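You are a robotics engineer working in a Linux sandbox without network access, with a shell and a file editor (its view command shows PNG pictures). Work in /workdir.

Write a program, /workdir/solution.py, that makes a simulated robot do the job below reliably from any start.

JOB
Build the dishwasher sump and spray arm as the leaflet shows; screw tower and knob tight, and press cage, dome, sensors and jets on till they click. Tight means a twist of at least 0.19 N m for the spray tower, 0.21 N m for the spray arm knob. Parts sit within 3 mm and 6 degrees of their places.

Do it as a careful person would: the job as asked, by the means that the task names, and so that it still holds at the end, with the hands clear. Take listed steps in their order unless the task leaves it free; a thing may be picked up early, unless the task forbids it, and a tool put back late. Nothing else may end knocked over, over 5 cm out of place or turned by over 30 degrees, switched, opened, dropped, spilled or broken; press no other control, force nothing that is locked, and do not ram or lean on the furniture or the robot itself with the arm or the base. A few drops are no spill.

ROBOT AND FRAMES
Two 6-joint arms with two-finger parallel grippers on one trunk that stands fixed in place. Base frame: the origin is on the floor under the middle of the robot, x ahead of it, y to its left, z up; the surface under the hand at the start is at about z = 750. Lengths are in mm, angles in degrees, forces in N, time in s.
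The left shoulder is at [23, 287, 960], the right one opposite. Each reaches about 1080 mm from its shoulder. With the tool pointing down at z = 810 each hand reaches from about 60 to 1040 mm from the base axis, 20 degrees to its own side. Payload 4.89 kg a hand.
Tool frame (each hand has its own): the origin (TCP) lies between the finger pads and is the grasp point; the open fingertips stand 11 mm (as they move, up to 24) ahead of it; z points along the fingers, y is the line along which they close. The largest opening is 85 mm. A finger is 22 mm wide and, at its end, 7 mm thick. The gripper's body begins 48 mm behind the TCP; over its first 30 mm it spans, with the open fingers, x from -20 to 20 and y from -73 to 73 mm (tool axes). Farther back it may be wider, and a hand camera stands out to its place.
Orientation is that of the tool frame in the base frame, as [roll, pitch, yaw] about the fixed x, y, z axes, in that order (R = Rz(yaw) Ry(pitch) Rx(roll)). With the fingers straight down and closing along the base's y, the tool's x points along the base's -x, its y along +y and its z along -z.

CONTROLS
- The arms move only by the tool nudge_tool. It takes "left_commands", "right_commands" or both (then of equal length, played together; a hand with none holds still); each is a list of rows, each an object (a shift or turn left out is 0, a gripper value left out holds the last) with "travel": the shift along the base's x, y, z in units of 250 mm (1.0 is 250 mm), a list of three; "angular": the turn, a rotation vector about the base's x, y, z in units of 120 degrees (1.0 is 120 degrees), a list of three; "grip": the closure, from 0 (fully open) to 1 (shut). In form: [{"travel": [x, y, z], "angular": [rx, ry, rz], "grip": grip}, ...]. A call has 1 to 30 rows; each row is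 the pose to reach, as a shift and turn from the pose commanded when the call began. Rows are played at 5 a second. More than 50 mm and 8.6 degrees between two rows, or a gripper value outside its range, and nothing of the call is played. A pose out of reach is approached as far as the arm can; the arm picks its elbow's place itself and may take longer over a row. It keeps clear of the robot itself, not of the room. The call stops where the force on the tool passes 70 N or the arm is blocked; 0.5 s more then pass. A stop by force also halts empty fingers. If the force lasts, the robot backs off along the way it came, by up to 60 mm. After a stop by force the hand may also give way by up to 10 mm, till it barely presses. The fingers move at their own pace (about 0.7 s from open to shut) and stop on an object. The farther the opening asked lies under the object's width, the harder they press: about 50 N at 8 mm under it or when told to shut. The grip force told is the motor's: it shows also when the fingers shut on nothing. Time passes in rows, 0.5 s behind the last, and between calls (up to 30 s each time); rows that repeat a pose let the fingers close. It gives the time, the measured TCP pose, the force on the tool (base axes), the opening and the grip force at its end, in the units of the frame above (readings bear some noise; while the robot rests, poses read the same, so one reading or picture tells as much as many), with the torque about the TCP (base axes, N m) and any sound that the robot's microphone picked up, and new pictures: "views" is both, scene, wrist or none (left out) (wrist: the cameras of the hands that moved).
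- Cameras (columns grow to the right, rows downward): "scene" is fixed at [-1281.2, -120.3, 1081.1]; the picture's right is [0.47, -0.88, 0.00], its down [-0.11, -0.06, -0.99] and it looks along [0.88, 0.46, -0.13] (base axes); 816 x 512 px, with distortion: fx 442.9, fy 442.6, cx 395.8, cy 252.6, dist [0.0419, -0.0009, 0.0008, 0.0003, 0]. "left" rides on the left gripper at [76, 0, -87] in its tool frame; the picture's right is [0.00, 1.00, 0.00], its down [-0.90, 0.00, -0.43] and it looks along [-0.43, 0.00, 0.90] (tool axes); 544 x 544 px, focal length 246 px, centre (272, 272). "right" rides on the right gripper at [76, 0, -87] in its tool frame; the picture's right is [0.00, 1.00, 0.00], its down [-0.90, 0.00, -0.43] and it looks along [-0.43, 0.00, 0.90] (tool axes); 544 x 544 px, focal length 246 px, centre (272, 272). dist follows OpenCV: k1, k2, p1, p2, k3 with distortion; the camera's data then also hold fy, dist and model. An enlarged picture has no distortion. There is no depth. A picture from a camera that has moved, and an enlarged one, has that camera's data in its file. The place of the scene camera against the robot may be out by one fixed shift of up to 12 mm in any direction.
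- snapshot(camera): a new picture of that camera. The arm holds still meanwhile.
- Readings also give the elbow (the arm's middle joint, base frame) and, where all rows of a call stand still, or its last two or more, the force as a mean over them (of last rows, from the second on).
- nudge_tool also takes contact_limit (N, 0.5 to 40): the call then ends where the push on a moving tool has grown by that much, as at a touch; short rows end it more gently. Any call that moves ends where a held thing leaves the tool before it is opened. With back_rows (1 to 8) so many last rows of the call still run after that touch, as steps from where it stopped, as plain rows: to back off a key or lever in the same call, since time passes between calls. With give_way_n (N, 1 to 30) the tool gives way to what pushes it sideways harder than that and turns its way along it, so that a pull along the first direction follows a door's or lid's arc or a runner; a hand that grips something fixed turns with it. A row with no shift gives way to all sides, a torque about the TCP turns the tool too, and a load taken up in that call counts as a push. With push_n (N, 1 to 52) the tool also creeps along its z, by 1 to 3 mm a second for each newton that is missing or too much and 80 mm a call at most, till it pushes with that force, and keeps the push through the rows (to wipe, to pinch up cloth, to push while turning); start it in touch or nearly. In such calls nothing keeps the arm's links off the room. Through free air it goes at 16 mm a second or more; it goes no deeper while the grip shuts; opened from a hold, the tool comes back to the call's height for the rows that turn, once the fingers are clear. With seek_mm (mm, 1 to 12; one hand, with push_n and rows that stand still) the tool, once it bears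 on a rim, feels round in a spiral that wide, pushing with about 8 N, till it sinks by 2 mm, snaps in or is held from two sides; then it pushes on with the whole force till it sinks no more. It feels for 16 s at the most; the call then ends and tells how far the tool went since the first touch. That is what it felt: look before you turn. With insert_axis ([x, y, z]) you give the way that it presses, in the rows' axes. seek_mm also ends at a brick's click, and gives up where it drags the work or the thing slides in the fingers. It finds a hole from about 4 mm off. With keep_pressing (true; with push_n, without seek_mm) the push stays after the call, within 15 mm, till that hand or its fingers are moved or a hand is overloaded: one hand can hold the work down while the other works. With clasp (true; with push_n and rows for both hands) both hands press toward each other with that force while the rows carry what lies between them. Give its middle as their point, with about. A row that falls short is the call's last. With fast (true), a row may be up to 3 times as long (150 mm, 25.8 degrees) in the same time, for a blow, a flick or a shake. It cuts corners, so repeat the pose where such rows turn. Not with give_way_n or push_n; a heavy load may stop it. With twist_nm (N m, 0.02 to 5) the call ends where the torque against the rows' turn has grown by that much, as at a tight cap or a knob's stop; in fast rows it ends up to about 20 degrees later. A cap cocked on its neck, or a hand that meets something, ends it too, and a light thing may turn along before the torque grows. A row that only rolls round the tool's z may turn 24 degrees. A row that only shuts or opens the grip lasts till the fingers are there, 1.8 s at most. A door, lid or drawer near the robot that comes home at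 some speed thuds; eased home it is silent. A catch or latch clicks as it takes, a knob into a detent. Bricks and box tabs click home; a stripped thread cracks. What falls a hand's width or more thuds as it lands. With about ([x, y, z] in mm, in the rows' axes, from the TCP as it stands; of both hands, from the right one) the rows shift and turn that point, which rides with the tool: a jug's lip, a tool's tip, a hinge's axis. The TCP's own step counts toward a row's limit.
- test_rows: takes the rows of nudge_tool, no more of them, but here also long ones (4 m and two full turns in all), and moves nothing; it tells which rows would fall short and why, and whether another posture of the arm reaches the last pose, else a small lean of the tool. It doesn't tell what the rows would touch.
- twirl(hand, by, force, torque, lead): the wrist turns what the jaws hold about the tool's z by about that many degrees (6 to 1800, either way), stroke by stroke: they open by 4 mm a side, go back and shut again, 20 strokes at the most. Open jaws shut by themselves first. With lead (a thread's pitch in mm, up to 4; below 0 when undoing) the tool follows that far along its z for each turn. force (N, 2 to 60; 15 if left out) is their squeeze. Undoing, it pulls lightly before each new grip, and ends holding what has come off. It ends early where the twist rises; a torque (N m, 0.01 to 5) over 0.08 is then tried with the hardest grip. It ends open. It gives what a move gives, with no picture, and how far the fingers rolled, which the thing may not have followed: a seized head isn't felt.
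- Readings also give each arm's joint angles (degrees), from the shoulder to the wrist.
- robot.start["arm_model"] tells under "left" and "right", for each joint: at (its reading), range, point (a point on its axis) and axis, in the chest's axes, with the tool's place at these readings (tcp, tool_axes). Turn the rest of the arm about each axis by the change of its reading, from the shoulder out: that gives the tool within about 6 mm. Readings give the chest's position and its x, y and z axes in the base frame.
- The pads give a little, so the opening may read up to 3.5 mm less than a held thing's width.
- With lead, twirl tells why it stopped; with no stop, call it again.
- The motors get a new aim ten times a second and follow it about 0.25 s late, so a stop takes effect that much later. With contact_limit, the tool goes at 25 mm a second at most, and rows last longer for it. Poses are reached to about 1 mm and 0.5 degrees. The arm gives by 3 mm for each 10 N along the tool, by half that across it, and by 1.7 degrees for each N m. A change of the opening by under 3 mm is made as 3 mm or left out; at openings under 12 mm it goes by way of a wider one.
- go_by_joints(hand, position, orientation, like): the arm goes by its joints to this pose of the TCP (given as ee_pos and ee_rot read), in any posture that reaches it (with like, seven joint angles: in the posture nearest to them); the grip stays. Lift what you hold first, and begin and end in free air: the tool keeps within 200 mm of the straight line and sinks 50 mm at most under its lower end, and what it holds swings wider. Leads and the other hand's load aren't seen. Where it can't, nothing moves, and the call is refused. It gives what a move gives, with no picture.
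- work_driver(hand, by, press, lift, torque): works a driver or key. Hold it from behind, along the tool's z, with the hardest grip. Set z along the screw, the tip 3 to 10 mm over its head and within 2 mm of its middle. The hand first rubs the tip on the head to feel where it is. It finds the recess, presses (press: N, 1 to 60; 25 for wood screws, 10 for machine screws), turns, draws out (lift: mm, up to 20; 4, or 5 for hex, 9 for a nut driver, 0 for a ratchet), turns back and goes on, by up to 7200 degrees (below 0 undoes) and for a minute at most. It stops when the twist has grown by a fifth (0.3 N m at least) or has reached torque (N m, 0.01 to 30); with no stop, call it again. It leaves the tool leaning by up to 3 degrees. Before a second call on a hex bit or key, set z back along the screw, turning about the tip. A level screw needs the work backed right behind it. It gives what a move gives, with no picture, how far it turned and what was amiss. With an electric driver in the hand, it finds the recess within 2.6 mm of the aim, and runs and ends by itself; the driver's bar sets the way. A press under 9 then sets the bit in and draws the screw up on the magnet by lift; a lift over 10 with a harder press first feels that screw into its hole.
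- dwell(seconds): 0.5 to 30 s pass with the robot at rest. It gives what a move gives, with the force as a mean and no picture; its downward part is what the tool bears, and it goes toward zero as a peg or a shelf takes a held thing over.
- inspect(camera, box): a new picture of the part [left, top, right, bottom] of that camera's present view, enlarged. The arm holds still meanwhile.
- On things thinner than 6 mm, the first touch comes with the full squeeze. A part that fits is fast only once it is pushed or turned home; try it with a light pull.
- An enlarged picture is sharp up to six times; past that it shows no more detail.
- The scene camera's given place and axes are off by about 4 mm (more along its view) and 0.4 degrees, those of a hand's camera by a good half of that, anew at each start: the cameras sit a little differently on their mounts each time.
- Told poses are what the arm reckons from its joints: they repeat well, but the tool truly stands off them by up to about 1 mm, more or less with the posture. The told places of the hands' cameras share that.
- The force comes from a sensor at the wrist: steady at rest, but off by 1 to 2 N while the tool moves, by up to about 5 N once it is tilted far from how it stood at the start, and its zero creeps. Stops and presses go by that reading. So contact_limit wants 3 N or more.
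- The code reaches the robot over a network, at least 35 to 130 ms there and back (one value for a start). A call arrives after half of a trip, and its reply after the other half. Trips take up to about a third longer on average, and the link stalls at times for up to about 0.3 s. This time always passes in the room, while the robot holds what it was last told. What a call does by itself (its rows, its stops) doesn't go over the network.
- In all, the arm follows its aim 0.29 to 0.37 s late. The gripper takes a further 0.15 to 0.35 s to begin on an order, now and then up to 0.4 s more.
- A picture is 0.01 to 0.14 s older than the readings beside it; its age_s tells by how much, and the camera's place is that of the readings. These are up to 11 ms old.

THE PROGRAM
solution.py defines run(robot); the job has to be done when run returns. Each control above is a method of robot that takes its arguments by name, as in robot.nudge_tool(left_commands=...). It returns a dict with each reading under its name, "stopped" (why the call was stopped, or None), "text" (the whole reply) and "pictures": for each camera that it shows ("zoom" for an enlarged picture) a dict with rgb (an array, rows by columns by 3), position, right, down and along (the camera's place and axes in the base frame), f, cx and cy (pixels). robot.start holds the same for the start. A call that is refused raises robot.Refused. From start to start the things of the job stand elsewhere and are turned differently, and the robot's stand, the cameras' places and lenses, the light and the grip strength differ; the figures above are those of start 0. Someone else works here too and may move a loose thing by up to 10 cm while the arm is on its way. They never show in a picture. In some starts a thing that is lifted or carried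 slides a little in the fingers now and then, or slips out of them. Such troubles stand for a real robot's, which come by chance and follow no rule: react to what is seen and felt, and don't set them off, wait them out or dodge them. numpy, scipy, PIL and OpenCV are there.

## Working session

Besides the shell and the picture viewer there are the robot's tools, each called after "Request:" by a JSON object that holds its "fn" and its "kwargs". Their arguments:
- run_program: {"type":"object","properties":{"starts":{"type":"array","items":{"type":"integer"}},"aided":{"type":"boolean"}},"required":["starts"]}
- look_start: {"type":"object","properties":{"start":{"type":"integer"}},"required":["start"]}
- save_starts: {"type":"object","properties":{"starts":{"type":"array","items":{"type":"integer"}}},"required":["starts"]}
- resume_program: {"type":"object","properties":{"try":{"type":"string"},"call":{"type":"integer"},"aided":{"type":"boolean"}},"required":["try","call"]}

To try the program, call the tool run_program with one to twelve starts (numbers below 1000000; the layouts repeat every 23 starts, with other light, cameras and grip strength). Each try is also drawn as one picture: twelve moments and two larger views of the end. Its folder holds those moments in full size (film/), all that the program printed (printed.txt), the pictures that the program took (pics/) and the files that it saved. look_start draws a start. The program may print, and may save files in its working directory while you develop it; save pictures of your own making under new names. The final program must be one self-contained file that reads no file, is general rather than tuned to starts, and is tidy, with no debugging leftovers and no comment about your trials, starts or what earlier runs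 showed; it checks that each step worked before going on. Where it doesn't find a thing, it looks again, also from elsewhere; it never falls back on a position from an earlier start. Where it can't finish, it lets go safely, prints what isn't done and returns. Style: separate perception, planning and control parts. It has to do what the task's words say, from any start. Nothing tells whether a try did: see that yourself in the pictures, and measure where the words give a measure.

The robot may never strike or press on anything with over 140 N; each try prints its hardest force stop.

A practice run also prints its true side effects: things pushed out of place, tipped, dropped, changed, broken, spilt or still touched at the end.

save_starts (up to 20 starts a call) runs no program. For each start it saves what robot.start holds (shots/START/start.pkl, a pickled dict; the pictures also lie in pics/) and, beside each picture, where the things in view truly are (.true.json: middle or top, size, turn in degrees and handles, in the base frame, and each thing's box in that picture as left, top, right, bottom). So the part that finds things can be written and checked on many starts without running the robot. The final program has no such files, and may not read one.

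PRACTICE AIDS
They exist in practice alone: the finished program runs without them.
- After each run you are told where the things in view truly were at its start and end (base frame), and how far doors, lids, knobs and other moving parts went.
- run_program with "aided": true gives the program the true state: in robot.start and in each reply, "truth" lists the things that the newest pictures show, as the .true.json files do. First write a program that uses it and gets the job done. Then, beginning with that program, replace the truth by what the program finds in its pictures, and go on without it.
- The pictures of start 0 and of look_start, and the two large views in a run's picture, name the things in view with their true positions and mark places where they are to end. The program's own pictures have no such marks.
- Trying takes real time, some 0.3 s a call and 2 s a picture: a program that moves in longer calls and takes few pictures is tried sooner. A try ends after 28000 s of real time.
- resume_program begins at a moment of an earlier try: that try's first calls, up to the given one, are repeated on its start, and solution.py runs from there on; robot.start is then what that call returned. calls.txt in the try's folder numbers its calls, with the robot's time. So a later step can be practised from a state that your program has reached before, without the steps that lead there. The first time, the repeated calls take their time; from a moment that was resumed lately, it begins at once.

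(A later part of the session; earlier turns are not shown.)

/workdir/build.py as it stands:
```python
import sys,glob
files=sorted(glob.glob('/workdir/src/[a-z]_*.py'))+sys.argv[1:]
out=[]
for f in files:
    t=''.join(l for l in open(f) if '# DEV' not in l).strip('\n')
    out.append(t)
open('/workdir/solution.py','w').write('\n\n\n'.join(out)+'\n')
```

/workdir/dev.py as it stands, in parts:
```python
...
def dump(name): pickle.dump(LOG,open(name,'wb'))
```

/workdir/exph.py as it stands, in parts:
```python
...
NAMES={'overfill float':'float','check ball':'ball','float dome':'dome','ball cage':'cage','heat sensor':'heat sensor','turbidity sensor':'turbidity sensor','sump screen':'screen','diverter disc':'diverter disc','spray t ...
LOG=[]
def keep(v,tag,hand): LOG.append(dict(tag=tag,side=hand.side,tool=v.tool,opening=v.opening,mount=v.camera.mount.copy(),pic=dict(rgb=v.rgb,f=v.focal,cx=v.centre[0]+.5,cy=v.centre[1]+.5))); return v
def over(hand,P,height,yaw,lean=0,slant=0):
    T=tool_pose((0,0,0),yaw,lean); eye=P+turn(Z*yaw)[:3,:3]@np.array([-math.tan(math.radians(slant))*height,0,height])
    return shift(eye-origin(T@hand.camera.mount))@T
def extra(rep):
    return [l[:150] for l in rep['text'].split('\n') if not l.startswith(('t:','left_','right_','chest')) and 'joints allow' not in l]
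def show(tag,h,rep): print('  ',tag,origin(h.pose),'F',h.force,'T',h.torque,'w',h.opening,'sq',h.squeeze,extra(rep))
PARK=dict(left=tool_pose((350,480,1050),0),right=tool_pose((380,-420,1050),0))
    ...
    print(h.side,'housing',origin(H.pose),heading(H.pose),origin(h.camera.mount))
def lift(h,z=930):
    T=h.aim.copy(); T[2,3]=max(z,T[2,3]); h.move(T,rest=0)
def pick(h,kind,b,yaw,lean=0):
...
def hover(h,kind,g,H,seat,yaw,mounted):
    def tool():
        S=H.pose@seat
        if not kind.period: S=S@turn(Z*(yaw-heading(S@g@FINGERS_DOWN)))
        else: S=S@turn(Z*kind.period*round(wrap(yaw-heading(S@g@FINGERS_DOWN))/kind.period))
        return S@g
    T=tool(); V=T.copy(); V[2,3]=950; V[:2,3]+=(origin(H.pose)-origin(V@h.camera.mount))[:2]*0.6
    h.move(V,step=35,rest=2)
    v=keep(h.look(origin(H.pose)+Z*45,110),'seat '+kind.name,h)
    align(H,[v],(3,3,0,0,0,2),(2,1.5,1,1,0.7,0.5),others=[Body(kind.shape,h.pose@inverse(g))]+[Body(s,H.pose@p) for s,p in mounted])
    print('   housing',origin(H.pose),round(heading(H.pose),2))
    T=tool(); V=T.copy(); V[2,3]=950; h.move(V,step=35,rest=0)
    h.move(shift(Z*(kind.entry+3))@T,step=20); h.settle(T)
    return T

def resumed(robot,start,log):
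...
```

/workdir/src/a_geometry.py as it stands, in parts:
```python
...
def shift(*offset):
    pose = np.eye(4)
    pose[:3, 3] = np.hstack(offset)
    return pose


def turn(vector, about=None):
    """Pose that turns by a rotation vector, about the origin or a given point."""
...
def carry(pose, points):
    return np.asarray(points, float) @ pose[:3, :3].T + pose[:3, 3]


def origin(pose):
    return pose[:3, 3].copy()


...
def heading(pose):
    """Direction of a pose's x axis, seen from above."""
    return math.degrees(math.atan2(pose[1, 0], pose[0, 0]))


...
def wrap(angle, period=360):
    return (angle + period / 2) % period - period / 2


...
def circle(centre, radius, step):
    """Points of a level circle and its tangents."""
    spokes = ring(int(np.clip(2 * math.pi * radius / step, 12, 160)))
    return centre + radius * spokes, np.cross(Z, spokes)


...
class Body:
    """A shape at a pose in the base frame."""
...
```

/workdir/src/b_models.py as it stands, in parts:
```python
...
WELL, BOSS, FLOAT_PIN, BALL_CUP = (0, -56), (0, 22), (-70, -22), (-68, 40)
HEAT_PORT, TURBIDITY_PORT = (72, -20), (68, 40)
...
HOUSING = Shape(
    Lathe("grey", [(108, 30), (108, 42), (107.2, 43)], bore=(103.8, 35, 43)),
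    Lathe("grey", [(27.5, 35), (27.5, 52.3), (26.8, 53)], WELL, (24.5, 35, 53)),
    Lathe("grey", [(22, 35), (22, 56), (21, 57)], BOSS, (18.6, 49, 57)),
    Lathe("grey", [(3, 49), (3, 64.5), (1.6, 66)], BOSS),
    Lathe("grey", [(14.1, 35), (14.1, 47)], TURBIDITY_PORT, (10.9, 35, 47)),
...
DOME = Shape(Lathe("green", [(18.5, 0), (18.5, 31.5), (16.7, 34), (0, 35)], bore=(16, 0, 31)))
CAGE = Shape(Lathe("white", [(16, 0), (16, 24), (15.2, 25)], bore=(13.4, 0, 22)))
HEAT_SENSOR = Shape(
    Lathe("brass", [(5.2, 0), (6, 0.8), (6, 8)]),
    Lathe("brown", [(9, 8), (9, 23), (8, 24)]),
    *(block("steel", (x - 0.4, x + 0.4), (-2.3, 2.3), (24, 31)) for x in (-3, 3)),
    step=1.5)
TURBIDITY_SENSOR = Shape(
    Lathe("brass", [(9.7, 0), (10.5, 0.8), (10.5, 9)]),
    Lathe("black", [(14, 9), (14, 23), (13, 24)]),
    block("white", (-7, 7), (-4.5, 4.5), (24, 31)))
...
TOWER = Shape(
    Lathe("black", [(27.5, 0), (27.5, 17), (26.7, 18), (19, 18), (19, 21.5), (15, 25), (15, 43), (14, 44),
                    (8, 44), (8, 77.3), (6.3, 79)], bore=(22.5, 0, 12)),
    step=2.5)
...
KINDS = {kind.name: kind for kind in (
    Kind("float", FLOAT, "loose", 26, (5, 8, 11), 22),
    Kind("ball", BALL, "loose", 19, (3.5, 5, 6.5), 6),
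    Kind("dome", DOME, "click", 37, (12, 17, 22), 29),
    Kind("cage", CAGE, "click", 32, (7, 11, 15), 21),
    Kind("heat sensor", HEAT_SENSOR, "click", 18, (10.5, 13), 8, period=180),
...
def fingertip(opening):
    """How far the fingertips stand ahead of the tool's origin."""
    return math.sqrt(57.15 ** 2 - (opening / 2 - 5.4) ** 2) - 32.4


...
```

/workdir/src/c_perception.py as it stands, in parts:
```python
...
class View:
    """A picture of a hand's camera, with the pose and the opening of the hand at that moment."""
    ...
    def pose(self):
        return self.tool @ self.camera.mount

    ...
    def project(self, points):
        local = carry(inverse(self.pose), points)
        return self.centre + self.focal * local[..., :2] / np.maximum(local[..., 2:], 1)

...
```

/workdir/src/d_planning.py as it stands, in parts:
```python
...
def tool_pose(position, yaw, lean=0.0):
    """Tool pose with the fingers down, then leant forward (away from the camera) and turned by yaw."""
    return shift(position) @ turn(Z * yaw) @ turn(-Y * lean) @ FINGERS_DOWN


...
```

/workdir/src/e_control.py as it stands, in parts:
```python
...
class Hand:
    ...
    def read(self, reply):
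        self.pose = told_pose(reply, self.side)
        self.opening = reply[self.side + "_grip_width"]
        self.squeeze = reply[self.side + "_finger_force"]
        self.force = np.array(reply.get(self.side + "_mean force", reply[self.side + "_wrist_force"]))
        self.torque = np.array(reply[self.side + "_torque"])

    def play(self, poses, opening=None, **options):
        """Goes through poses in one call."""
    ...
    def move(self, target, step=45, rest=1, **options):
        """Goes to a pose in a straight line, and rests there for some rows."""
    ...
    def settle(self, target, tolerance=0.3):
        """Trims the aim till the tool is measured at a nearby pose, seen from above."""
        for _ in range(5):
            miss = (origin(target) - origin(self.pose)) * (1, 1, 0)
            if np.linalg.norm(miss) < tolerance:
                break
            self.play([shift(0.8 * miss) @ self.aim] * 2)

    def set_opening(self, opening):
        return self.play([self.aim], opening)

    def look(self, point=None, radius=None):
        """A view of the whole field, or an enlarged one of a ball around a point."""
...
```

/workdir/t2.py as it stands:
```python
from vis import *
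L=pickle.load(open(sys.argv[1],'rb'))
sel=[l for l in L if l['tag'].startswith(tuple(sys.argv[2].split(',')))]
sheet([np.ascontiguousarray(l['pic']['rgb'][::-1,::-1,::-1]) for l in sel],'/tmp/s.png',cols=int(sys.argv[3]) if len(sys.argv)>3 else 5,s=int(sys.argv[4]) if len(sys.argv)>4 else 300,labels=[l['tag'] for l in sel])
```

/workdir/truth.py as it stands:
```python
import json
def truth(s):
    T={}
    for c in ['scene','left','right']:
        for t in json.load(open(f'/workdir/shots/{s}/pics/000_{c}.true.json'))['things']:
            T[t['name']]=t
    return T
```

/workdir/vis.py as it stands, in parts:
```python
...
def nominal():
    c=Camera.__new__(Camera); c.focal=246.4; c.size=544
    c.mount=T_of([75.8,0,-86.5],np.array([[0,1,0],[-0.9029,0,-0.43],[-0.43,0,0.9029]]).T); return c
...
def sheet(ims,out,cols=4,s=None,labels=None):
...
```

```bash
cd /workdir && sed -e "s/'head pan, tilt: [^']*',\? \?//" runs/012_start2/printed.txt; tail -3 runs/012_start2/calls.txt
```

```text
['stopped', 'text', 't', 'left_ee_pos', 'left_ee_rot', 'left_wrist_force', 'left_torque', 'left_grip_width', 'left_finger_force', 'left_joint angles', 'left_elbow', 'right_ee_pos', 'right_ee_rot', 'right_wrist_force', 'right_torque', 'right_grip_width', 'right_finger_force', 'right_joint angles', 'right_elbow', "right joints allow a turn about the tool's z of", 'chest position', 'chest axes', 'head pan, tilt', 'stopped in row 8 (right hand)', 'truth', 'pictures', 'arm_model']
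   push [614.1  39.9 857.6] F [-0.38 -0.99  6.86] T [-0.08  0.17 -0.01] w 29.9 sq 39.6 []
   turn 45 dz -0.3 t639.3 [613.9  40.  857.3] F [-0.22 -0.66  6.7 ] T [-0.04  0.09  0.05] w 29.9 sq 39.7 []
   turn 90 dz -0.6 t641.0 [613.6  40.3 857. ] F [ 0.03 -0.87  7.17] T [0.02 0.16 0.05] w 29.9 sq 40.4 []
   turn 135 dz -1.0 t642.8 [613.7  40.5 856.6] F [0.91 1.95 7.33] T [-0.11  0.12  0.05] w 29.9 sq 39.8 []
   turn 180 dz -0.9 t644.5 [614.2  40.5 856.7] F [0.96 1.56 6.83] T [0.02 0.14 0.07] w 29.9 sq 39.8 []
   turn 225 dz -1.2 t646.3 [614.4  40.4 856.4] F [2.54 1.73 6.29] T [0.12 0.17 0.05] w 29.9 sq 40.1 []
   regrip [614.3  39.9 853.2] F [2.1  0.3  0.85] T [-0.01  0.06  0.01] w 29.9 sq 33.7 []
   turn 270 dz -4.7 t654.1 [614.   40.  852.9] F [-0.39 -1.18  7.57] T [0.06 0.11 0.05] w 29.9 sq 33.5 []
   turn 315 dz -5.0 t655.8 [613.8  40.2 852.6] F [-0.18 -0.74  7.49] T [0.02 0.13 0.05] w 29.9 sq 34.2 []
   turn 360 dz -5.3 t657.6 [613.9  40.5 852.3] F [0.62 1.81 8.31] T [-0.05  0.21  0.04] w 29.9 sq 33.4 []
   turn 404 dz -5.5 t659.3 [614.2  40.8 852.1] F [0.81 1.69 7.41] T [0.01 0.14 0.05] w 29.9 sq 33.1 []
   turn 450 dz -5.8 t661.0 [614.5  40.7 851.8] F [3.2  2.29 6.61] T [0.01 0.12 0.05] w 29.9 sq 34.1 []
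   regrip [614.   39.7 851.8] F [-0.01 -0.54  5.25] T [ 0.01  0.11 -0.02] w 29.9 sq 36.2 []
   turn 495 dz -6.1 t669.2 [613.8  39.8 851.5] F [-1.32 -1.29  8.3 ] T [-0.05  0.14  0.04] w 29.9 sq 35.9 []
   turn 540 dz -6.4 t671.0 [613.8  40.1 851.2] F [-1.42 -0.9   8.14] T [-0.05  0.14  0.05] w 29.9 sq 36.1 []
   turn 584 dz -6.7 t672.7 [614.   40.4 850.9] F [-0.74  1.9   7.81] T [-0.07  0.17  0.05] w 29.9 sq 36.5 []
   turn 630 dz -6.9 t674.5 [614.1  40.5 850.7] F [-0.6   1.85  7.33] T [-0.04  0.15  0.05] w 29.9 sq 36.6 []
   turn 675 dz -7.2 t676.2 [614.3  40.3 850.4] F [2.08 2.08 7.13] T [0.02 0.06 0.04] w 29.9 sq 36.1 []
   regrip [614.1  39.7 850.3] F [-0.25 -0.6   4.58] T [-0.01  0.09  0.  ] w 29.9 sq 36.4 []
   turn 719 dz -7.6 t683.6 [613.9  39.9 850. ] F [-1.9  -0.95  7.94] T [ 0.02 -0.09  0.04] w 29.9 sq 36.6 []
   turn 764 dz -7.9 t685.3 [613.9  40.4 849.7] F [-0.82  0.63  7.63] T [0.   0.16 0.04] w 29.9 sq 36.9 []
   turn 810 dz -8.2 t687.1 [614.1  40.6 849.4] F [0.03 1.96 7.55] T [0.   0.2  0.04] w 29.9 sq 36.9 []
   turn 854 dz -8.4 t688.8 [614.6  40.6 849.2] F [0.06 1.68 7.28] T [-0.04  0.14  0.05] w 29.9 sq 36.8 []
   turn 900 dz -8.7 t690.6 [614.8  40.4 848.9] F [2.11 2.23 7.39] T [-0.01  0.07  0.04] w 29.9 sq 36.6 []
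   regrip [614.   39.7 848.6] F [ 0.48 -0.35  4.48] T [-0.01  0.07 -0.01] w 29.9 sq 36.9 []
   turn 944 dz -9.4 t698.4 [613.8  39.9 848.2] F [-1.38 -0.98  8.23] T [0.   0.15 0.03] w 29.9 sq 36.9 []
   turn 990 dz -9.5 t700.1 [613.8  40.3 848.1] F [-0.66  0.46  7.68] T [0.   0.16 0.05] w 29.9 sq 36.7 []
   turn 1034 dz -9.8 t701.8 [614.   40.6 847.8] F [0.01 2.22 6.9 ] T [-0.01  0.21  0.05] w 29.9 sq 36.0 []
   turn 1069 dz -10.0 t703.3 [614.3  40.7 847.6] F [0.19 2.17 7.45] T [-0.01  0.02 -0.26] w 29.9 sq 36.1 ['stopped in row 5 (right hand): the torque grew by the amount asked; the commanded pose is now the measured one']
   more 1070 dz -10.3 [614.1  40.7 847.3] F [-3.66 -3.5  19.58] T [-0.02  0.22  0.25] w 29.9 sq 36.5 []
   more 1073 dz -10.3 [614.1  40.6 847.3] F [-3.68 -3.24 19.76] T [-0.12  0.23  0.33] w 29.9 sq 36.5 []
329 703.3 s inspect
330 705.2 s nudge_tool
331 706.9 s nudge_tool
```

```bash
cd /workdir
sed -i "s/'left_','right_','chest'))/'left_','right_','chest','head pan'))/" exph.py
cat > exp3.py <<'E'
def run(robot):
    L,R,old=resumed(robot,2,'/workdir/runs/011_start2/log.pkl'); h=R
    total=0
    print(robot.start['text'])
    for k in range(22):
        y0=heading(h.pose)
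        r=h.play([turn(-Z*a,origin(h.aim))@h.aim for a in (1.5,3,3,3)],push_n=25)
        total-=wrap(heading(h.pose)-y0); show(f'more {total:.1f}',h,r)
E
python3 build.py exph.py exp3.py
```

```text
(no output)
```

Request:
{"fn": "resume_program", "kwargs": {"try": "012_start2", "call": 331, "aided": true}}

```text
start 2: the program ran to its end; ended at 741 s after 22 calls; force stops 0; side effects: su tower is still touched; picture: runs/013_start2/film.png
truly, at the start (base frame, mm): sump housing middle [600.0, 57.0, 784.0], turned -138.0 degrees; check ball middle [902.0, 283.0, 767.0], turned 74.0 degrees; overfill float middle [716.0, 272.0, 768.0], turned -75.0 degrees; sump screen middle [840.0, 187.0, 765.0], turned -45.0 degrees; diverter disc middle [320.0, -136.0, 769.0], turned -135.0 degrees; fine filter middle [481.0, -184.0, 775.0], turned -135.0 degrees; coarse filter middle [423.0, -242.0, 782.0], turned -135.0 degrees; arm bearing ring middle [457.0, -95.0, 762.0], turned -135.0 degrees; lower spray arm middle [722.0, -77.0, 761.0], turned -134.0 degrees; ball cage middle [768.0, 312.0, 770.0], turned -135.0 degrees; float dome middle [682.0, 226.0, 775.0], turned -135.0 degrees; turbidity sensor middle [430.0, -20.0, 773.0], turned -135.0 degrees; heat sensor middle [373.0, -76.0, 770.0], turned -135.0 degrees; spray tower middle [539.0, -126.0, 797.0], turned -135.0 degrees; spray arm knob middle [372.0, -191.0, 766.0], turned -20.0 degrees; blue spray jet middle [731.0, 348.0, 757.0], turned -56.0 degrees
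truly, at the end (base frame, mm): sump housing middle [600.0, 56.0, 784.0], turned -138.0 degrees; overfill float middle [746.0, 264.0, 768.0], turned -74.0 degrees; sump screen middle [587.0, 70.0, 793.0], turned -137.0 degrees; diverter disc middle [614.0, 40.0, 811.0], turned -138.0 degrees; fine filter middle [481.0, -184.0, 775.0], turned -135.0 degrees; coarse filter middle [423.0, -242.0, 782.0], turned -135.0 degrees; arm bearing ring middle [457.0, -95.0, 762.0], turned -135.0 degrees; lower spray arm middle [722.0, -77.0, 761.0], turned -134.0 degrees; ball cage middle [677.0, 72.0, 807.0], turned 150.0 degrees; float dome middle [636.0, 120.0, 809.0], turned -133.0 degrees; turbidity sensor middle [576.0, -19.0, 805.0], turned -139.0 degrees; heat sensor middle [532.0, 23.0, 801.0], turned -136.0 degrees; spray tower middle [614.0, 40.0, 838.0], turned -80.0 degrees; spray arm knob middle [372.0, -191.0, 766.0], turned -20.0 degrees; blue spray jet middle [731.0, 348.0, 757.0], turned -56.0 degrees; blue spray jet middle [796.0, 273.0, 765.0], turned 1.0 degrees
9.1]
right_mean force: [-3.68, -3.24, 19.76]
right_torque: [-0.12, 0.23, 0.33]
right_grip_width: 29.9
right_finger_force: 37.4
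right_joint angles: [29.0, 39.7, 0.0, 80.5, 119.8, 89.9, 102.7]
right_elbow: [294.4, -282.9, 1287.0]
right joints allow a turn about the tool's z of: [70.0, -270.0]
chest position: [-0.4, -0.3, 960.0]
chest axes: [[1.0, 0.0, 0.0005], [0.0, 1.0, 0.0001], [-0.0005, -0.0001, 1.0]]
head pan, tilt: [2.9, 53.2]
   more 3.1 [614.2  40.6 847.2] F [-4.43 -3.98 24.71] T [-0.07  0.28  0.34] w 29.9 sq 36.7 []
   more 6.1 [614.2  40.6 847.2] F [-4.7  -4.11 25.14] T [-0.13  0.27  0.34] w 29.9 sq 36.5 []
   more 8.5 [614.2  40.5 847.2] F [-5.3  -4.81 25.1 ] T [-0.01  0.12  0.59] w 29.9 sq 37.2 []
   more 11.7 [614.2  40.6 847.1] F [-5.52 -4.76 25.18] T [0.05 0.02 0.52] w 29.7 sq 36.2 []
   more 14.7 [614.2  40.9 847.1] F [-5.54 -4.03 25.13] T [ 0.   -0.05  0.45] w 29.7 sq 36.1 []
   more 17.5 [614.2  41.5 847.1] F [-4.96 -2.15 24.8 ] T [0.1  0.07 0.52] w 29.3 sq 35.8 []
   more 20.5 [614.2  41.2 847. ] F [-4.2  -2.17 24.92] T [0.01 0.23 0.61] w 29.7 sq 35.7 []
   more 23.8 [614.3  41.2 846.8] F [-5.02 -4.03 24.8 ] T [-0.13 -0.03  0.56] w 29.9 sq 36.1 []
   more 26.6 [614.4  41.3 846.6] F [-4.54 -2.   24.12] T [-0.02  0.04  0.55] w 29.9 sq 36.4 []
   more 29.6 [614.6  41.2 846.5] F [-4.8  -1.84 24.88] T [-0.01  0.06  0.63] w 29.9 sq 37.5 []
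   more 32.2 [614.7  41.4 846.4] F [-2.86 -1.51 24.71] T [0.02 0.04 0.86] w 29.9 sq 36.7 []
   more 35.5 [614.9  41.6 846.5] F [-1.77 -1.12 24.91] T [0.01 0.1  0.68] w 29.7 sq 37.0 []
   more 38.7 [615.   41.6 846.7] F [-2.41 -1.2  25.76] T [-0.13  0.03  0.66] w 29.7 sq 37.0 []
   more 41.2 [615.1  41.6 846.9] F [-1.91 -1.59 24.6 ] T [-0.02  0.04  0.74] w 29.7 sq 36.8 []
   more 44.2 [615.2  41.9 847.1] F [-1.72 -1.49 25.61] T [-0.03  0.08  0.73] w 29.7 sq 36.4 []
   more 47.3 [615.4  41.9 847.2] F [-1.84 -1.44 25.55] T [-0.02  0.05  0.7 ] w 29.9 sq 37.0 []
   more 50.5 [615.5  42.  847.3] F [-1.32 -1.01 24.37] T [0.   0.12 0.67] w 29.9 sq 36.7 []
   more 53.6 [615.7  42.2 847.2] F [ 0.03  0.85 25.26] T [-0.07  0.    0.61] w 29.9 sq 37.1 []
   more 56.7 [615.6  42.  847.2] F [ 0.2  -0.94 24.47] T [-0.07  0.03  0.55] w 29.9 sq 36.4 []
   more 59.8 [615.8  42.1 847.2] F [ 0.41 -1.27 25.02] T [0.01 0.06 0.51] w 29.7 sq 35.3 []
   more 62.8 [616.6  42.2 847.1] F [ 0.59 -0.53 25.02] T [-0.15 -0.03  0.53] w 29.3 sq 35.7 []
   more 65.5 [616.6  42.1 847. ] F [ 0.32 -0.87 25.33] T [-0.1   0.08  0.68] w 29.7 sq 35.6 []
```

```bash
cd /workdir
cat > exp4.py <<'E'
def press(h,H,xy,top,yaw,forces=(10,16,22,28,34,40)):
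    P=carry(H.pose,np.array([*xy,top])); T=tool_pose(P+Z*fingertip(0),yaw)
    V=T.copy(); V[2,3]=970; h.move(V,opening=0)
    h.move(shift(Z*8)@T,step=20); h.settle(T); z=lambda:round(h.pose[2,3]-T[2,3],1)
    r=h.move(shift(-Z*12)@h.aim,step=3,rest=0,contact_limit=4); show(f'touch {z()}',h,r)
    for F in forces:
        r=h.play([h.aim]*6,push_n=F); show(f'push {F} {z()} t{r["t"]}',h,r)
    h.move(shift(Z*40)@h.aim,step=15); h.aim=h.pose; lift(h,970)
def run(robot):
    L,R,old=resumed(robot,2,'/workdir/runs/011_start2/log.pkl'); h=R
    H=Body(HOUSING,shift(599.4,56.5,750.2)@turn(Z*-137.6))
    B={}
    for t in truth_all: 
        if t['name'] in NAMES: B[NAMES[t['name']]]=Body(KINDS[NAMES[t['name']]].shape,shift(*t['centre'][:2],758 if t['foot_top_z'][0]>751 else 750)@turn(Z*t['yaw']))
    try:
        h.set_opening(45); h.move(shift(Z*70)@h.aim,step=15); h.aim=h.pose; lift(h,970)
        print('heat'); press(R,H,HEAT_PORT,63,-45)
        print('turb'); press(R,H,TURBIDITY_PORT,69,-45+90)
        R.move(PARK['right'])
        print('dome'); press(L,H,FLOAT_PIN,74,-45+90)
        print('cage'); press(L,H,BALL_CUP,66,-45+90)
        L.move(PARK['left'])
        mounted=[(DOME,shift(*FLOAT_PIN,39)),(CAGE,shift(*BALL_CUP,41)),(TOWER,shift(*BOSS,49)),(TURBIDITY_SENSOR,shift(*TURBIDITY_PORT,38)),(HEAT_SENSOR,shift(*HEAT_PORT,39))]
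        for name,seat,yaw,pyaw in [('fine filter',(*WELL,35),-45,-45),('coarse filter',(*WELL,39),45,45),('bearing ring',(*BOSS,93),0,-45),('spray arm',(*BOSS,101),45,45),('knob',(*BOSS,119),-45,100)]:
            kind=KINDS[name]; seat=shift(seat); print(name)
            g=pick(h,kind,B[name],yaw,0)
            T=hover(h,kind,g,H,seat,pyaw,mounted)
            keep(h.look(origin(H.pose@seat)+Z*15,45),'hover '+name,h)
            z=lambda:round(h.pose[2,3]-T[2,3],1)
            r=h.move(shift(-Z*(kind.entry+3+5))@h.aim,step=3,rest=0,contact_limit=5); show(f'touch {z()} {(origin(h.pose)-origin(T))[:2]}',h,r)
            if name=='knob': break
            h.set_opening(kind.width+8); h.move(shift(Z*50)@h.aim,step=15,rest=2); h.aim=h.pose
            keep(h.look(origin(H.pose@seat)+Z*15,45),'done '+name,h); lift(h)
            mounted.append((kind.shape,seat))
    finally: pickle.dump(LOG,open('log.pkl','wb'))
import sys; sys.path.insert(0,'/workdir')
from truth import truth
truth_all=list(truth(2).values())
E
sed -i 's/def lift(h,z=930)/def lift(h,z=985)/; s/V\[2,3\]=950/V[2,3]=985/g' exph.py
python3 build.py exph.py exp4.py; python3 -c "
from truth import truth
print(list(truth(2)))"
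```

```text
['sump housing', 'check ball', 'overfill float', 'sump screen', 'diverter disc', 'fine filter', 'coarse filter', 'arm bearing ring', 'lower spray arm', 'ball cage', 'float dome', 'turbidity sensor', 'heat sensor', 'spray tower', 'spray arm knob', 'blue spray jet']
```

Request:
{"fn": "resume_program", "kwargs": {"try": "012_start2", "call": 331, "aided": true}}

```text
start 2: the program ran to its end; ended at 976 s after 186 calls; force stops 0; side effects: su knob is still touched; picture: runs/014_start2/film.png
truly, at the start (base frame, mm): sump housing middle [600.0, 57.0, 784.0], turned -138.0 degrees; check ball middle [902.0, 283.0, 767.0], turned 74.0 degrees; overfill float middle [716.0, 272.0, 768.0], turned -75.0 degrees; sump screen middle [840.0, 187.0, 765.0], turned -45.0 degrees; diverter disc middle [320.0, -136.0, 769.0], turned -135.0 degrees; fine filter middle [481.0, -184.0, 775.0], turned -135.0 degrees; coarse filter middle [423.0, -242.0, 782.0], turned -135.0 degrees; arm bearing ring middle [457.0, -95.0, 762.0], turned -135.0 degrees; lower spray arm middle [722.0, -77.0, 761.0], turned -134.0 degrees; ball cage middle [768.0, 312.0, 770.0], turned -135.0 degrees; float dome middle [682.0, 226.0, 775.0], turned -135.0 degrees; turbidity sensor middle [430.0, -20.0, 773.0], turned -135.0 degrees; heat sensor middle [373.0, -76.0, 770.0], turned -135.0 degrees; spray tower middle [539.0, -126.0, 797.0], turned -135.0 degrees; spray arm knob middle [372.0, -191.0, 766.0], turned -20.0 degrees; blue spray jet middle [731.0, 348.0, 757.0], turned -56.0 degrees
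truly, at the end (base frame, mm): sump housing middle [600.0, 56.0, 784.0], turned -138.0 degrees; overfill float middle [746.0, 264.0, 768.0], turned -74.0 degrees; sump screen middle [587.0, 70.0, 793.0], turned -137.0 degrees; fine filter middle [563.0, 98.0, 811.0], turned -135.0 degrees; coarse filter middle [563.0, 98.0, 822.0], turned -138.0 degrees; lower spray arm middle [615.0, 40.0, 862.0], turned -137.0 degrees; ball cage middle [677.0, 72.0, 806.0], turned 150.0 degrees; float dome middle [637.0, 120.0, 808.0], turned -133.0 degrees; turbidity sensor middle [576.0, -19.0, 804.0], turned -139.0 degrees; heat sensor middle [533.0, 23.0, 800.0], turned -136.0 degrees; spray tower middle [614.0, 40.0, 839.0], turned -73.0 degrees; spray arm knob middle [614.0, 40.0, 885.0], turned 126.0 degrees; blue spray jet middle [731.0, 348.0, 757.0], turned -56.0 degrees; blue spray jet middle [796.0, 273.0, 765.0], turned 1.0 degrees; orange spray jet middle [738.0, 207.0, 765.0], turned 61.0 degrees; orange spray jet middle [825.0, 334.0, 765.0], turned 131.0 degrees
 -0.19  0.  ]
   housing [599.7   56.46 750.2 ] -137.56
   touch 10.1 [-0.2   0.51] [562.   97.9 837. ] F [ 1.4  1.2 -1.3] T [ 0.02 -0.05  0.  ] w 48.0 sq 40.3 ["stopped in row 6 (right hand): the force on the tool changed by as much as was asked; the commanded pose now lies on the row's line, as far along as t"]
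coarse filter
   gripped [ 422.4 -242.1  819.1] F [0.62 0.04 1.1 ] T [0.   0.12 0.02] w 7.9 sq 40.4 []
   lifted [ 422.7 -242.1  984.8] F [ 0.71  0.18 -0.23] T [-0.03  0.1  -0.01] w 7.9 sq 40.6 []
   in hand shift [-0.38  0.18 -0.3 ] [ 0.02 -0.85  0.14]
   housing [599.85  56.54 750.2 ] -137.71
   touch 9.2 [ 0.04 -0.11] [562.1  97.7 859.5] F [ 0.3 -0.1  0.7] T [0.   0.05 0.01] w 7.9 sq 41.2 ["stopped in row 11 (right hand): the force on the tool changed by as much as was asked; the commanded pose now lies on the row's line, as far along as "]
bearing ring
   gripped [456.  -94.3 783.1] F [0.56 0.17 0.5 ] T [-0.01  0.09  0.  ] w 29.7 sq 39.8 []
   lifted [456.1 -94.1 985. ] F [ 0.23 -0.02 -0.38] T [ 0.03  0.06 -0.02] w 29.7 sq 39.9 []
   in hand shift [-0.22  0.1   0.48] [ 0.08 -1.08 -0.  ]
   housing [599.45  56.34 750.2 ] -137.77
   touch -0.6 [ 0.31 -0.09] [614.   40.5 867.7] F [0.3 0.1 1.7] T [-0.03  0.04  0.01] w 29.7 sq 39.7 ["stopped in row 15 (right hand): the force on the tool changed by as much as was asked; the commanded pose now lies on the row's line, as far along as "]
spray arm
   gripped [721.1 -76.7 775.5] F [0.26 0.24 0.87] T [-0.12  0.11  0.  ] w 44.0 sq 39.9 []
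   lifted [720.6 -76.6 984.9] F [ 0.79  0.21 -1.12] T [-0.01  0.13  0.  ] w 44.0 sq 39.9 []
   in hand shift [ 1.12 -0.05 -1.3 ] [0.12 1.07 0.26]
   housing [599.57  56.55 750.2 ] -136.91
   touch -0.1 [ 0.11 -0.13] [614.7  40.4 876.6] F [0.3 0.2 1.3] T [-0.02  0.06  0.01] w 44.0 sq 40.1 ["stopped in row 12 (right hand): the force on the tool changed by as much as was asked; the commanded pose now lies on the row's line, as far along as "]
knob
   gripped [ 371.4 -191.   784.9] F [0.12 0.1  0.82] T [-0.03  0.02  0.01] w 31.7 sq 39.8 []
   lifted [ 371.2 -190.8  985.3] F [0.6  0.17 0.02] T [0.01 0.15 0.  ] w 31.7 sq 40.0 []
   in hand shift [-0.29  0.17  0.58] [-0.    0.14  0.  ]
   housing [599.81  56.57 750.2 ] -137.74
   touch 8.0 [-0.52 -0.15] [614.1  40.1 904.1] F [ 0.1 -0.1  1. ] T [0.   0.05 0.02] w 31.7 sq 39.7 ["stopped in row 4 (right hand): the force on the tool changed by as much as was asked; the commanded pose now lies on the row's line, as far along as t"]
```

```bash
cd /workdir && sed -e "s/the force on the tool changed.*/LIMIT/" runs/014_start2/printed.txt | head -50; python3 t2.py runs/014_start2/log.pkl pick,held,hover,done 6 290; tail -1 runs/014_start2/calls.txt
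```

```text
heat
   touch -0.3 [533.2  22.8 837.4] F [0.9 0.1 2.1] T [0.   0.11 0.02] w 0.0 sq 30.8 ["stopped in row 4 (right hand): LIMIT
   push 10 -0.4 t725.2 [533.6  22.5 837.3] F [0.16 0.38 8.33] T [0.05 0.11 0.02] w 0.0 sq 31.0 []
   push 16 -0.6 t727.1 [534.2  23.3 837.1] F [-0.6  -0.96 15.29] T [-0.06  0.19  0.03] w 0.0 sq 30.6 []
   push 22 -0.7 t729.1 [534.1  23.2 837. ] F [-0.64 -0.33 20.46] T [-0.04  0.19  0.02] w 0.0 sq 30.8 []
   push 28 -1.7 t731.0 [533.5  23.  836. ] F [-3.82 -1.51 26.54] T [-0.06  0.27  0.03] w 0.0 sq 31.4 ['heard: snap']
   push 34 -1.7 t733.0 [533.4  23.  836. ] F [-4.99 -2.49 32.78] T [-0.09  0.2   0.03] w 0.0 sq 30.8 []
   push 40 -1.8 t734.9 [533.5  23.  835.9] F [-6.41 -3.67 39.23] T [-0.07  0.31  0.02] w 0.0 sq 31.0 []
turb
   touch 0.6 [576.4 -18.7 844.3] F [0.6 0.  1.8] T [0.01 0.13 0.  ] w 0.0 sq 33.1 ["stopped in row 4 (right hand): LIMIT
   push 10 0.5 t746.7 [576.5 -18.5 844.2] F [-0.75 -0.74  8.45] T [-0.02  0.16  0.  ] w 0.0 sq 30.6 []
   push 16 0.4 t748.7 [576.3 -18.3 844.1] F [-0.85 -1.27 15.13] T [-0.01  0.21  0.  ] w 0.0 sq 30.5 []
   push 22 0.3 t750.6 [576.8 -17.9 844. ] F [-2.71 -2.43 21.21] T [-0.15  0.32 -0.01] w 0.0 sq 30.7 []
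   push 28 -0.7 t752.6 [576.3 -18.6 843. ] F [-3.54 -3.26 26.84] T [-0.13  0.32 -0.01] w 0.0 sq 31.1 ['heard: snap']
   push 34 -0.7 t754.5 [576.4 -18.6 843. ] F [-6.24 -4.15 33.07] T [-0.19  0.35 -0.01] w 0.0 sq 31.1 []
   push 40 -0.7 t756.5 [576.5 -18.5 843. ] F [-7.68 -4.99 39.35] T [-0.22  0.37 -0.01] w 0.0 sq 31.3 []
dome
   touch 1.5 [636.3 119.9 850.2] F [ 1.3 -0.3  0.3] T [0.05 0.17 0.03] w 0.0 sq 33.2 ["stopped in row 4 (left hand): LIMIT
   push 10 1.3 t772.3 [636.8 119.6 850. ] F [0.03 0.08 9.28] T [0.07 0.23 0.04] w 0.0 sq 31.2 []
   push 16 0.2 t774.3 [636.7 120.  848.9] F [-1.07  0.97 14.25] T [0.07 0.24 0.04] w 0.0 sq 30.6 ['heard: snap']
   push 22 0.2 t776.2 [636.7 120.  848.9] F [-3.97  1.64 20.72] T [0.1  0.29 0.02] w 0.0 sq 30.2 []
   push 28 0.2 t778.2 [636.7 120.  848.9] F [-5.71  2.4  27.32] T [0.12 0.31 0.  ] w 0.0 sq 31.0 []
   push 34 0.2 t780.1 [636.7 120.  848.9] F [-7.27  3.05 33.22] T [0.15 0.37 0.  ] w 0.0 sq 31.0 []
   push 40 0.1 t782.0 [636.7 120.  848.8] F [-8.65  3.63 38.84] T [0.13 0.41 0.01] w 0.0 sq 30.5 []
cage
   touch 2.4 [676.8  72.7 843.1] F [ 1.1 -0.3  0.4] T [0.05 0.16 0.01] w 0.0 sq 30.6 ["stopped in row 4 (left hand): LIMIT
   push 10 2.1 t792.0 [677.3  72.7 842.8] F [-0.76  0.9   9.14] T [0.07 0.18 0.01] w 0.0 sq 31.2 []
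   push 16 1.9 t793.9 [677.   72.7 842.6] F [ 0.14  1.15 14.75] T [0.07 0.17 0.01] w 0.0 sq 31.0 []
   push 22 2.1 t795.9 [677.4  72.6 842.8] F [-1.13  1.92 20.88] T [0.1  0.23 0.01] w 0.0 sq 31.4 []
   push 28 1.6 t797.8 [677.9  72.1 842.3] F [-1.81  1.96 26.53] T [0.14 0.23 0.01] w 0.0 sq 30.7 []
   push 34 0.8 t799.7 [677.   73.1 841.5] F [-6.06  3.45 32.92] T [0.12 0.44 0.02] w 0.0 sq 31.0 ['heard: snap']
   push 40 0.8 t801.7 [677.   73.1 841.5] F [-8.18  4.22 39.24] T [0.16 0.44 0.03] w 0.0 sq 31.2 []
fine filter
   gripped [ 481.6 -183.4  799.7] F [0.32 0.11 0.76] T [-0.01  0.04  0.  ] w 48.0 sq 40.2 []
   lifted [ 481.5 -183.4  984.9] F [ 0.43  0.44 -0.17] T [-0.08  0.05 -0.01] w 48.0 sq 40.1 []
   in hand shift [-0.07  0.18  0.12] [-0.02 -0.19  0.  ]
   housing [599.7   56.46 750.2 ] -137.56
   touch 10.1 [-0.2   0.51] [562.   97.9 837. ] F [ 1.4  1.2 -1.3] T [ 0.02 -0.05  0.  ] w 48.0 sq 40.3 ["stopped in row 6 (right hand): LIMIT
coarse filter
   gripped [ 422.4 -242.1  819.1] F [0.62 0.04 1.1 ] T [0.   0.12 0.02] w 7.9 sq 40.4 []
   lifted [ 422.7 -242.1  984.8] F [ 0.71  0.18 -0.23] T [-0.03  0.1  -0.01] w 7.9 sq 40.6 []
   in hand shift [-0.38  0.18 -0.3 ] [ 0.02 -0.85  0.14]
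   housing [599.85  56.54 750.2 ] -137.71
   touch 9.2 [ 0.04 -0.11] [562.1  97.7 859.5] F [ 0.3 -0.1  0.7] T [0.   0.05 0.01] w 7.9 sq 41.2 ["stopped in row 11 (right hand): LIMIT
bearing ring
   gripped [456.  -94.3 783.1] F [0.56 0.17 0.5 ] T [-0.01  0.09  0.  ] w 29.7 sq 39.8 []
   lifted [456.1 -94.1 985. ] F [ 0.23 -0.02 -0.38] T [ 0.03  0.06 -0.02] w 29.7 sq 39.9 []
   in hand shift [-0.22  0.1   0.48] [ 0.08 -1.08 -0.  ]
   housing [599.45  56.34 750.2 ] -137.77
   touch -0.6 [ 0.31 -0.09] [614.   40.5 867.7] F [0.3 0.1 1.7] T [-0.03  0.04  0.01] w 29.7 sq 39.7 ["stopped in row 15 (right hand): LIMIT
517 976.1 s nudge_tool
```

View /tmp/s.png

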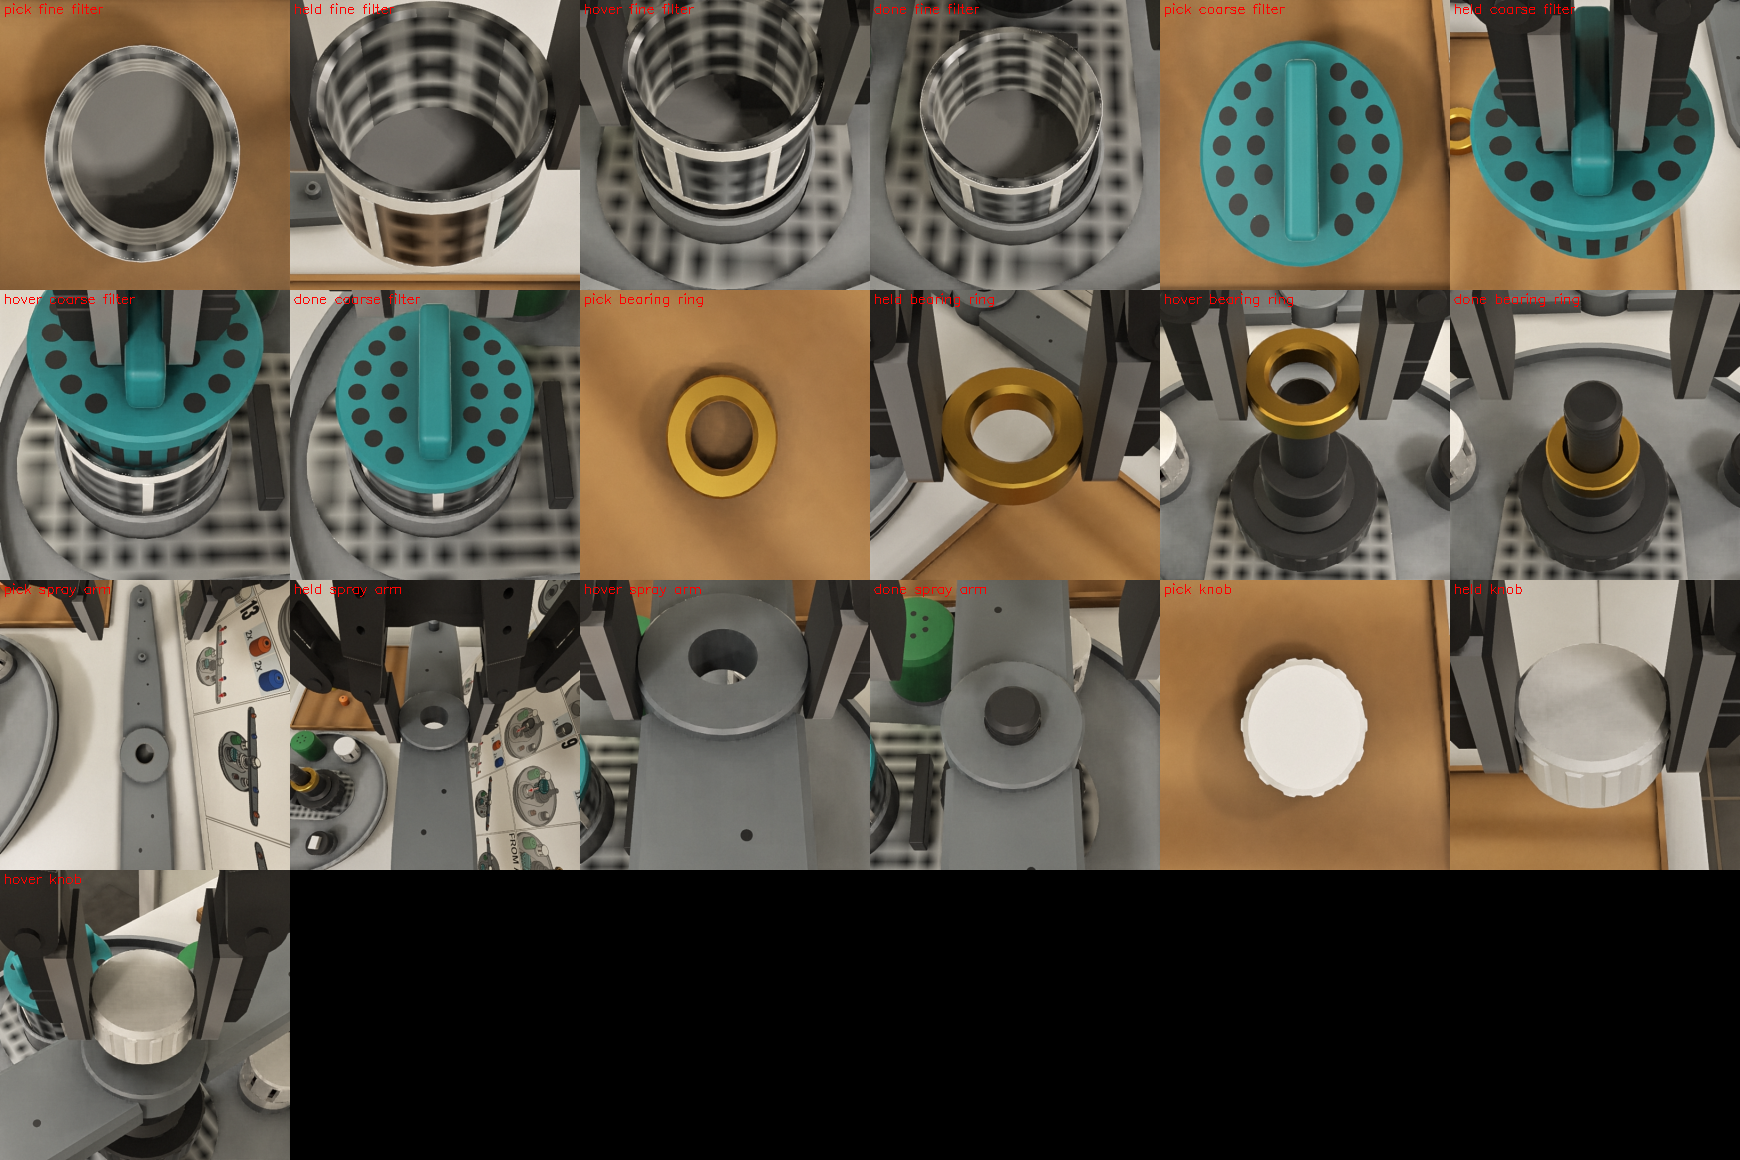

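```bash
cd /workdir
cat > t3.py <<'E'
from vis import *
L=pickle.load(open('runs/011_start2/log.pkl','rb'))
ims=[]
H=shift(599.6,56.6,750.2)@turn(Z*-137.6)
for l in L:
    if l['tag'] in('done screen','seat screen','seat ball'):
        c=nominal(); c.mount=l['mount']; v=View(l['pic'],c,l['tool'],l['opening'])
        im=cv2.resize(np.ascontiguousarray(np.clip(v.rgb[...,::-1].astype(float)*1.7,0,255).astype(np.uint8)),None,fx=2,fy=2)
        for z,col in((53,(0,255,0)),(44,(0,0,255)),(35,(255,0,0))):
            for u,w in (v.project(carry(H,circle(np.array([*WELL,z]),24.5,3)[0]))+.5)*2-.5: cv2.circle(im,(int(u),int(w)),1,col,-1)
        if l['tag']!='done screen':
            u,w=(v.project(carry(H,np.array([*WELL,45])))*2).astype(int); im=im[max(0,w-200):w+200,max(0,u-200):u+200]
        ims.append(im[::-1,::-1].copy())
sheet(ims,'/tmp/s.png',3,600)
E
python3 t3.py; ls runs/00*/pics | head -80; ls *.png /tmp/*.png | head -50
```

```text
runs/003_start2/pics:
000_left.json
000_left.png
000_right.json
000_right.png
000_scene.json
000_scene.png

runs/004_start0/pics:
000_left.json
000_left.png
000_right.json
000_right.png
000_scene.json
000_scene.png
002_right.json
002_right.png
004_right.json
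004_right.png
005_zoom.json
005_zoom.png
006_zoom.json
006_zoom.png

runs/005_start0/pics:
000_left.json
000_left.png
000_right.json
000_right.png
000_scene.json
000_scene.png
005_right.json
005_right.png
006_zoom.json
006_zoom.png
007_zoom.json
007_zoom.png
008_zoom.json
008_zoom.png
009_zoom.json
009_zoom.png
010_zoom.json
010_zoom.png
011_zoom.json
011_zoom.png
012_zoom.json
012_zoom.png
013_zoom.json
013_zoom.png
014_zoom.json
014_zoom.png
015_zoom.json
015_zoom.png
016_zoom.json
016_zoom.png
017_zoom.json
017_zoom.png

runs/006_start20/pics:
000_left.json
000_left.png
000_right.json
000_right.png
000_scene.json
000_scene.png
003_zoom.json
003_zoom.png
006_zoom.json
006_zoom.png
008_zoom.json
008_zoom.png
013_zoom.json
013_zoom.png
017_zoom.json
017_zoom.png
021_zoom.json
021_zoom.png

runs/007_start2/pics:
000_left.json
/tmp/s.pngls: cannot access '*.png': No such file or directory
```

View /tmp/s.png

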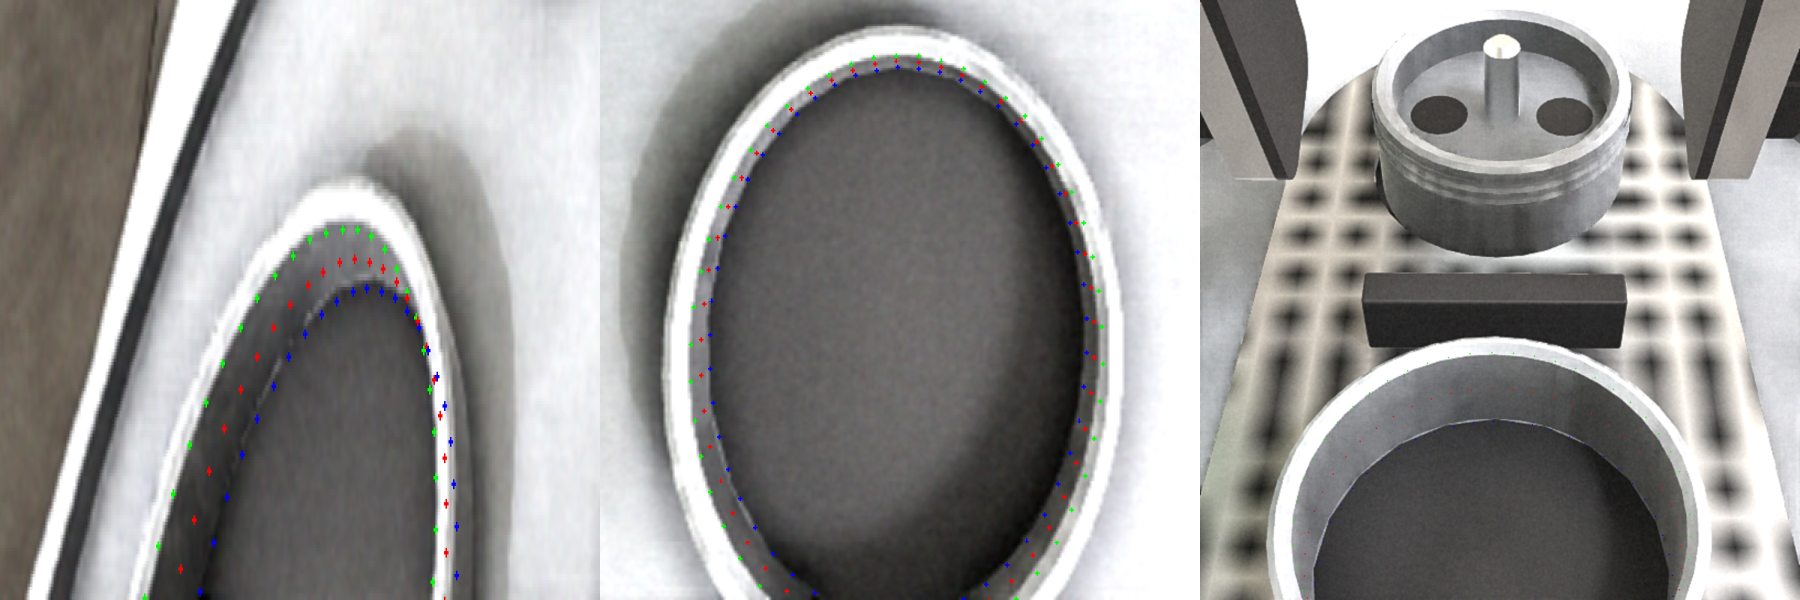

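```bash
cd /workdir && python3 - <<'E'
s=open('exp4.py').read()
open('exph.py','a').write('\n'+s[:s.index('def run')].replace('V[2,3]=970','V[2,3]=985').replace('lift(h,970)','lift(h)'))
E
cat > exp5.py <<'E'
def run(robot):
    L,R,old=resumed(robot,2,'/workdir/runs/011_start2/log.pkl'); h=R
    H=Body(HOUSING,shift(599.6,56.5,750.2)@turn(Z*-137.6))
    try:
        z0=h.pose[2,3]; total=0
        show('push',h,h.play([h.aim]*5,push_n=8))
        for stroke in range(6):
            stop=False
            for k in range(5):
                y0=heading(h.pose)
                r=h.play([turn(-Z*a,origin(h.aim))@h.aim for a in (7.5,15,22.5,30,37.5,45,45)],push_n=8,twist_nm=0.12)
                total-=wrap(heading(h.pose)-y0); show(f'turn {total:.0f} dz {h.pose[2,3]-z0:.1f}',h,r)
                if r['stopped']: stop=True; break
            if stop: break
            h.play([shift(Z*h.force[2]*0.3)@h.aim]); h.aim=h.pose
            h.set_opening(42); A=h.aim; h.play([turn(Z*a,origin(A))@A for a in np.linspace(22.5,225,10)]); show('regrip',h,h.set_opening(20))
        for k in range(8):
            y0=heading(h.pose)
            r=h.play([turn(-Z*a,origin(h.aim))@h.aim for a in (1,2,2,2)],push_n=15)
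            total-=wrap(heading(h.pose)-y0); show(f'more {total:.0f} dz {h.pose[2,3]-z0:.1f}',h,r)
            if h.torque[2]>0.33: break
        h.set_opening(45); h.move(shift(Z*50)@h.aim,step=15); h.aim=h.pose; lift(h)
        h.move(over(h,origin(H.pose)+Z*110,260,-45),rest=2); keep(h.look(),'done knob',h); keep(h.look(origin(H.pose)+Z*100,220),'done knob',h)
        print('coarse'); press(R,H,WELL,97,-45,forces=(6,10,15,20,25,30,40))
        R.move(PARK['right'])
    finally: pickle.dump(LOG,open('log.pkl','wb'))
E
python3 build.py exph.py exp5.py
```

```text
(no output)
```

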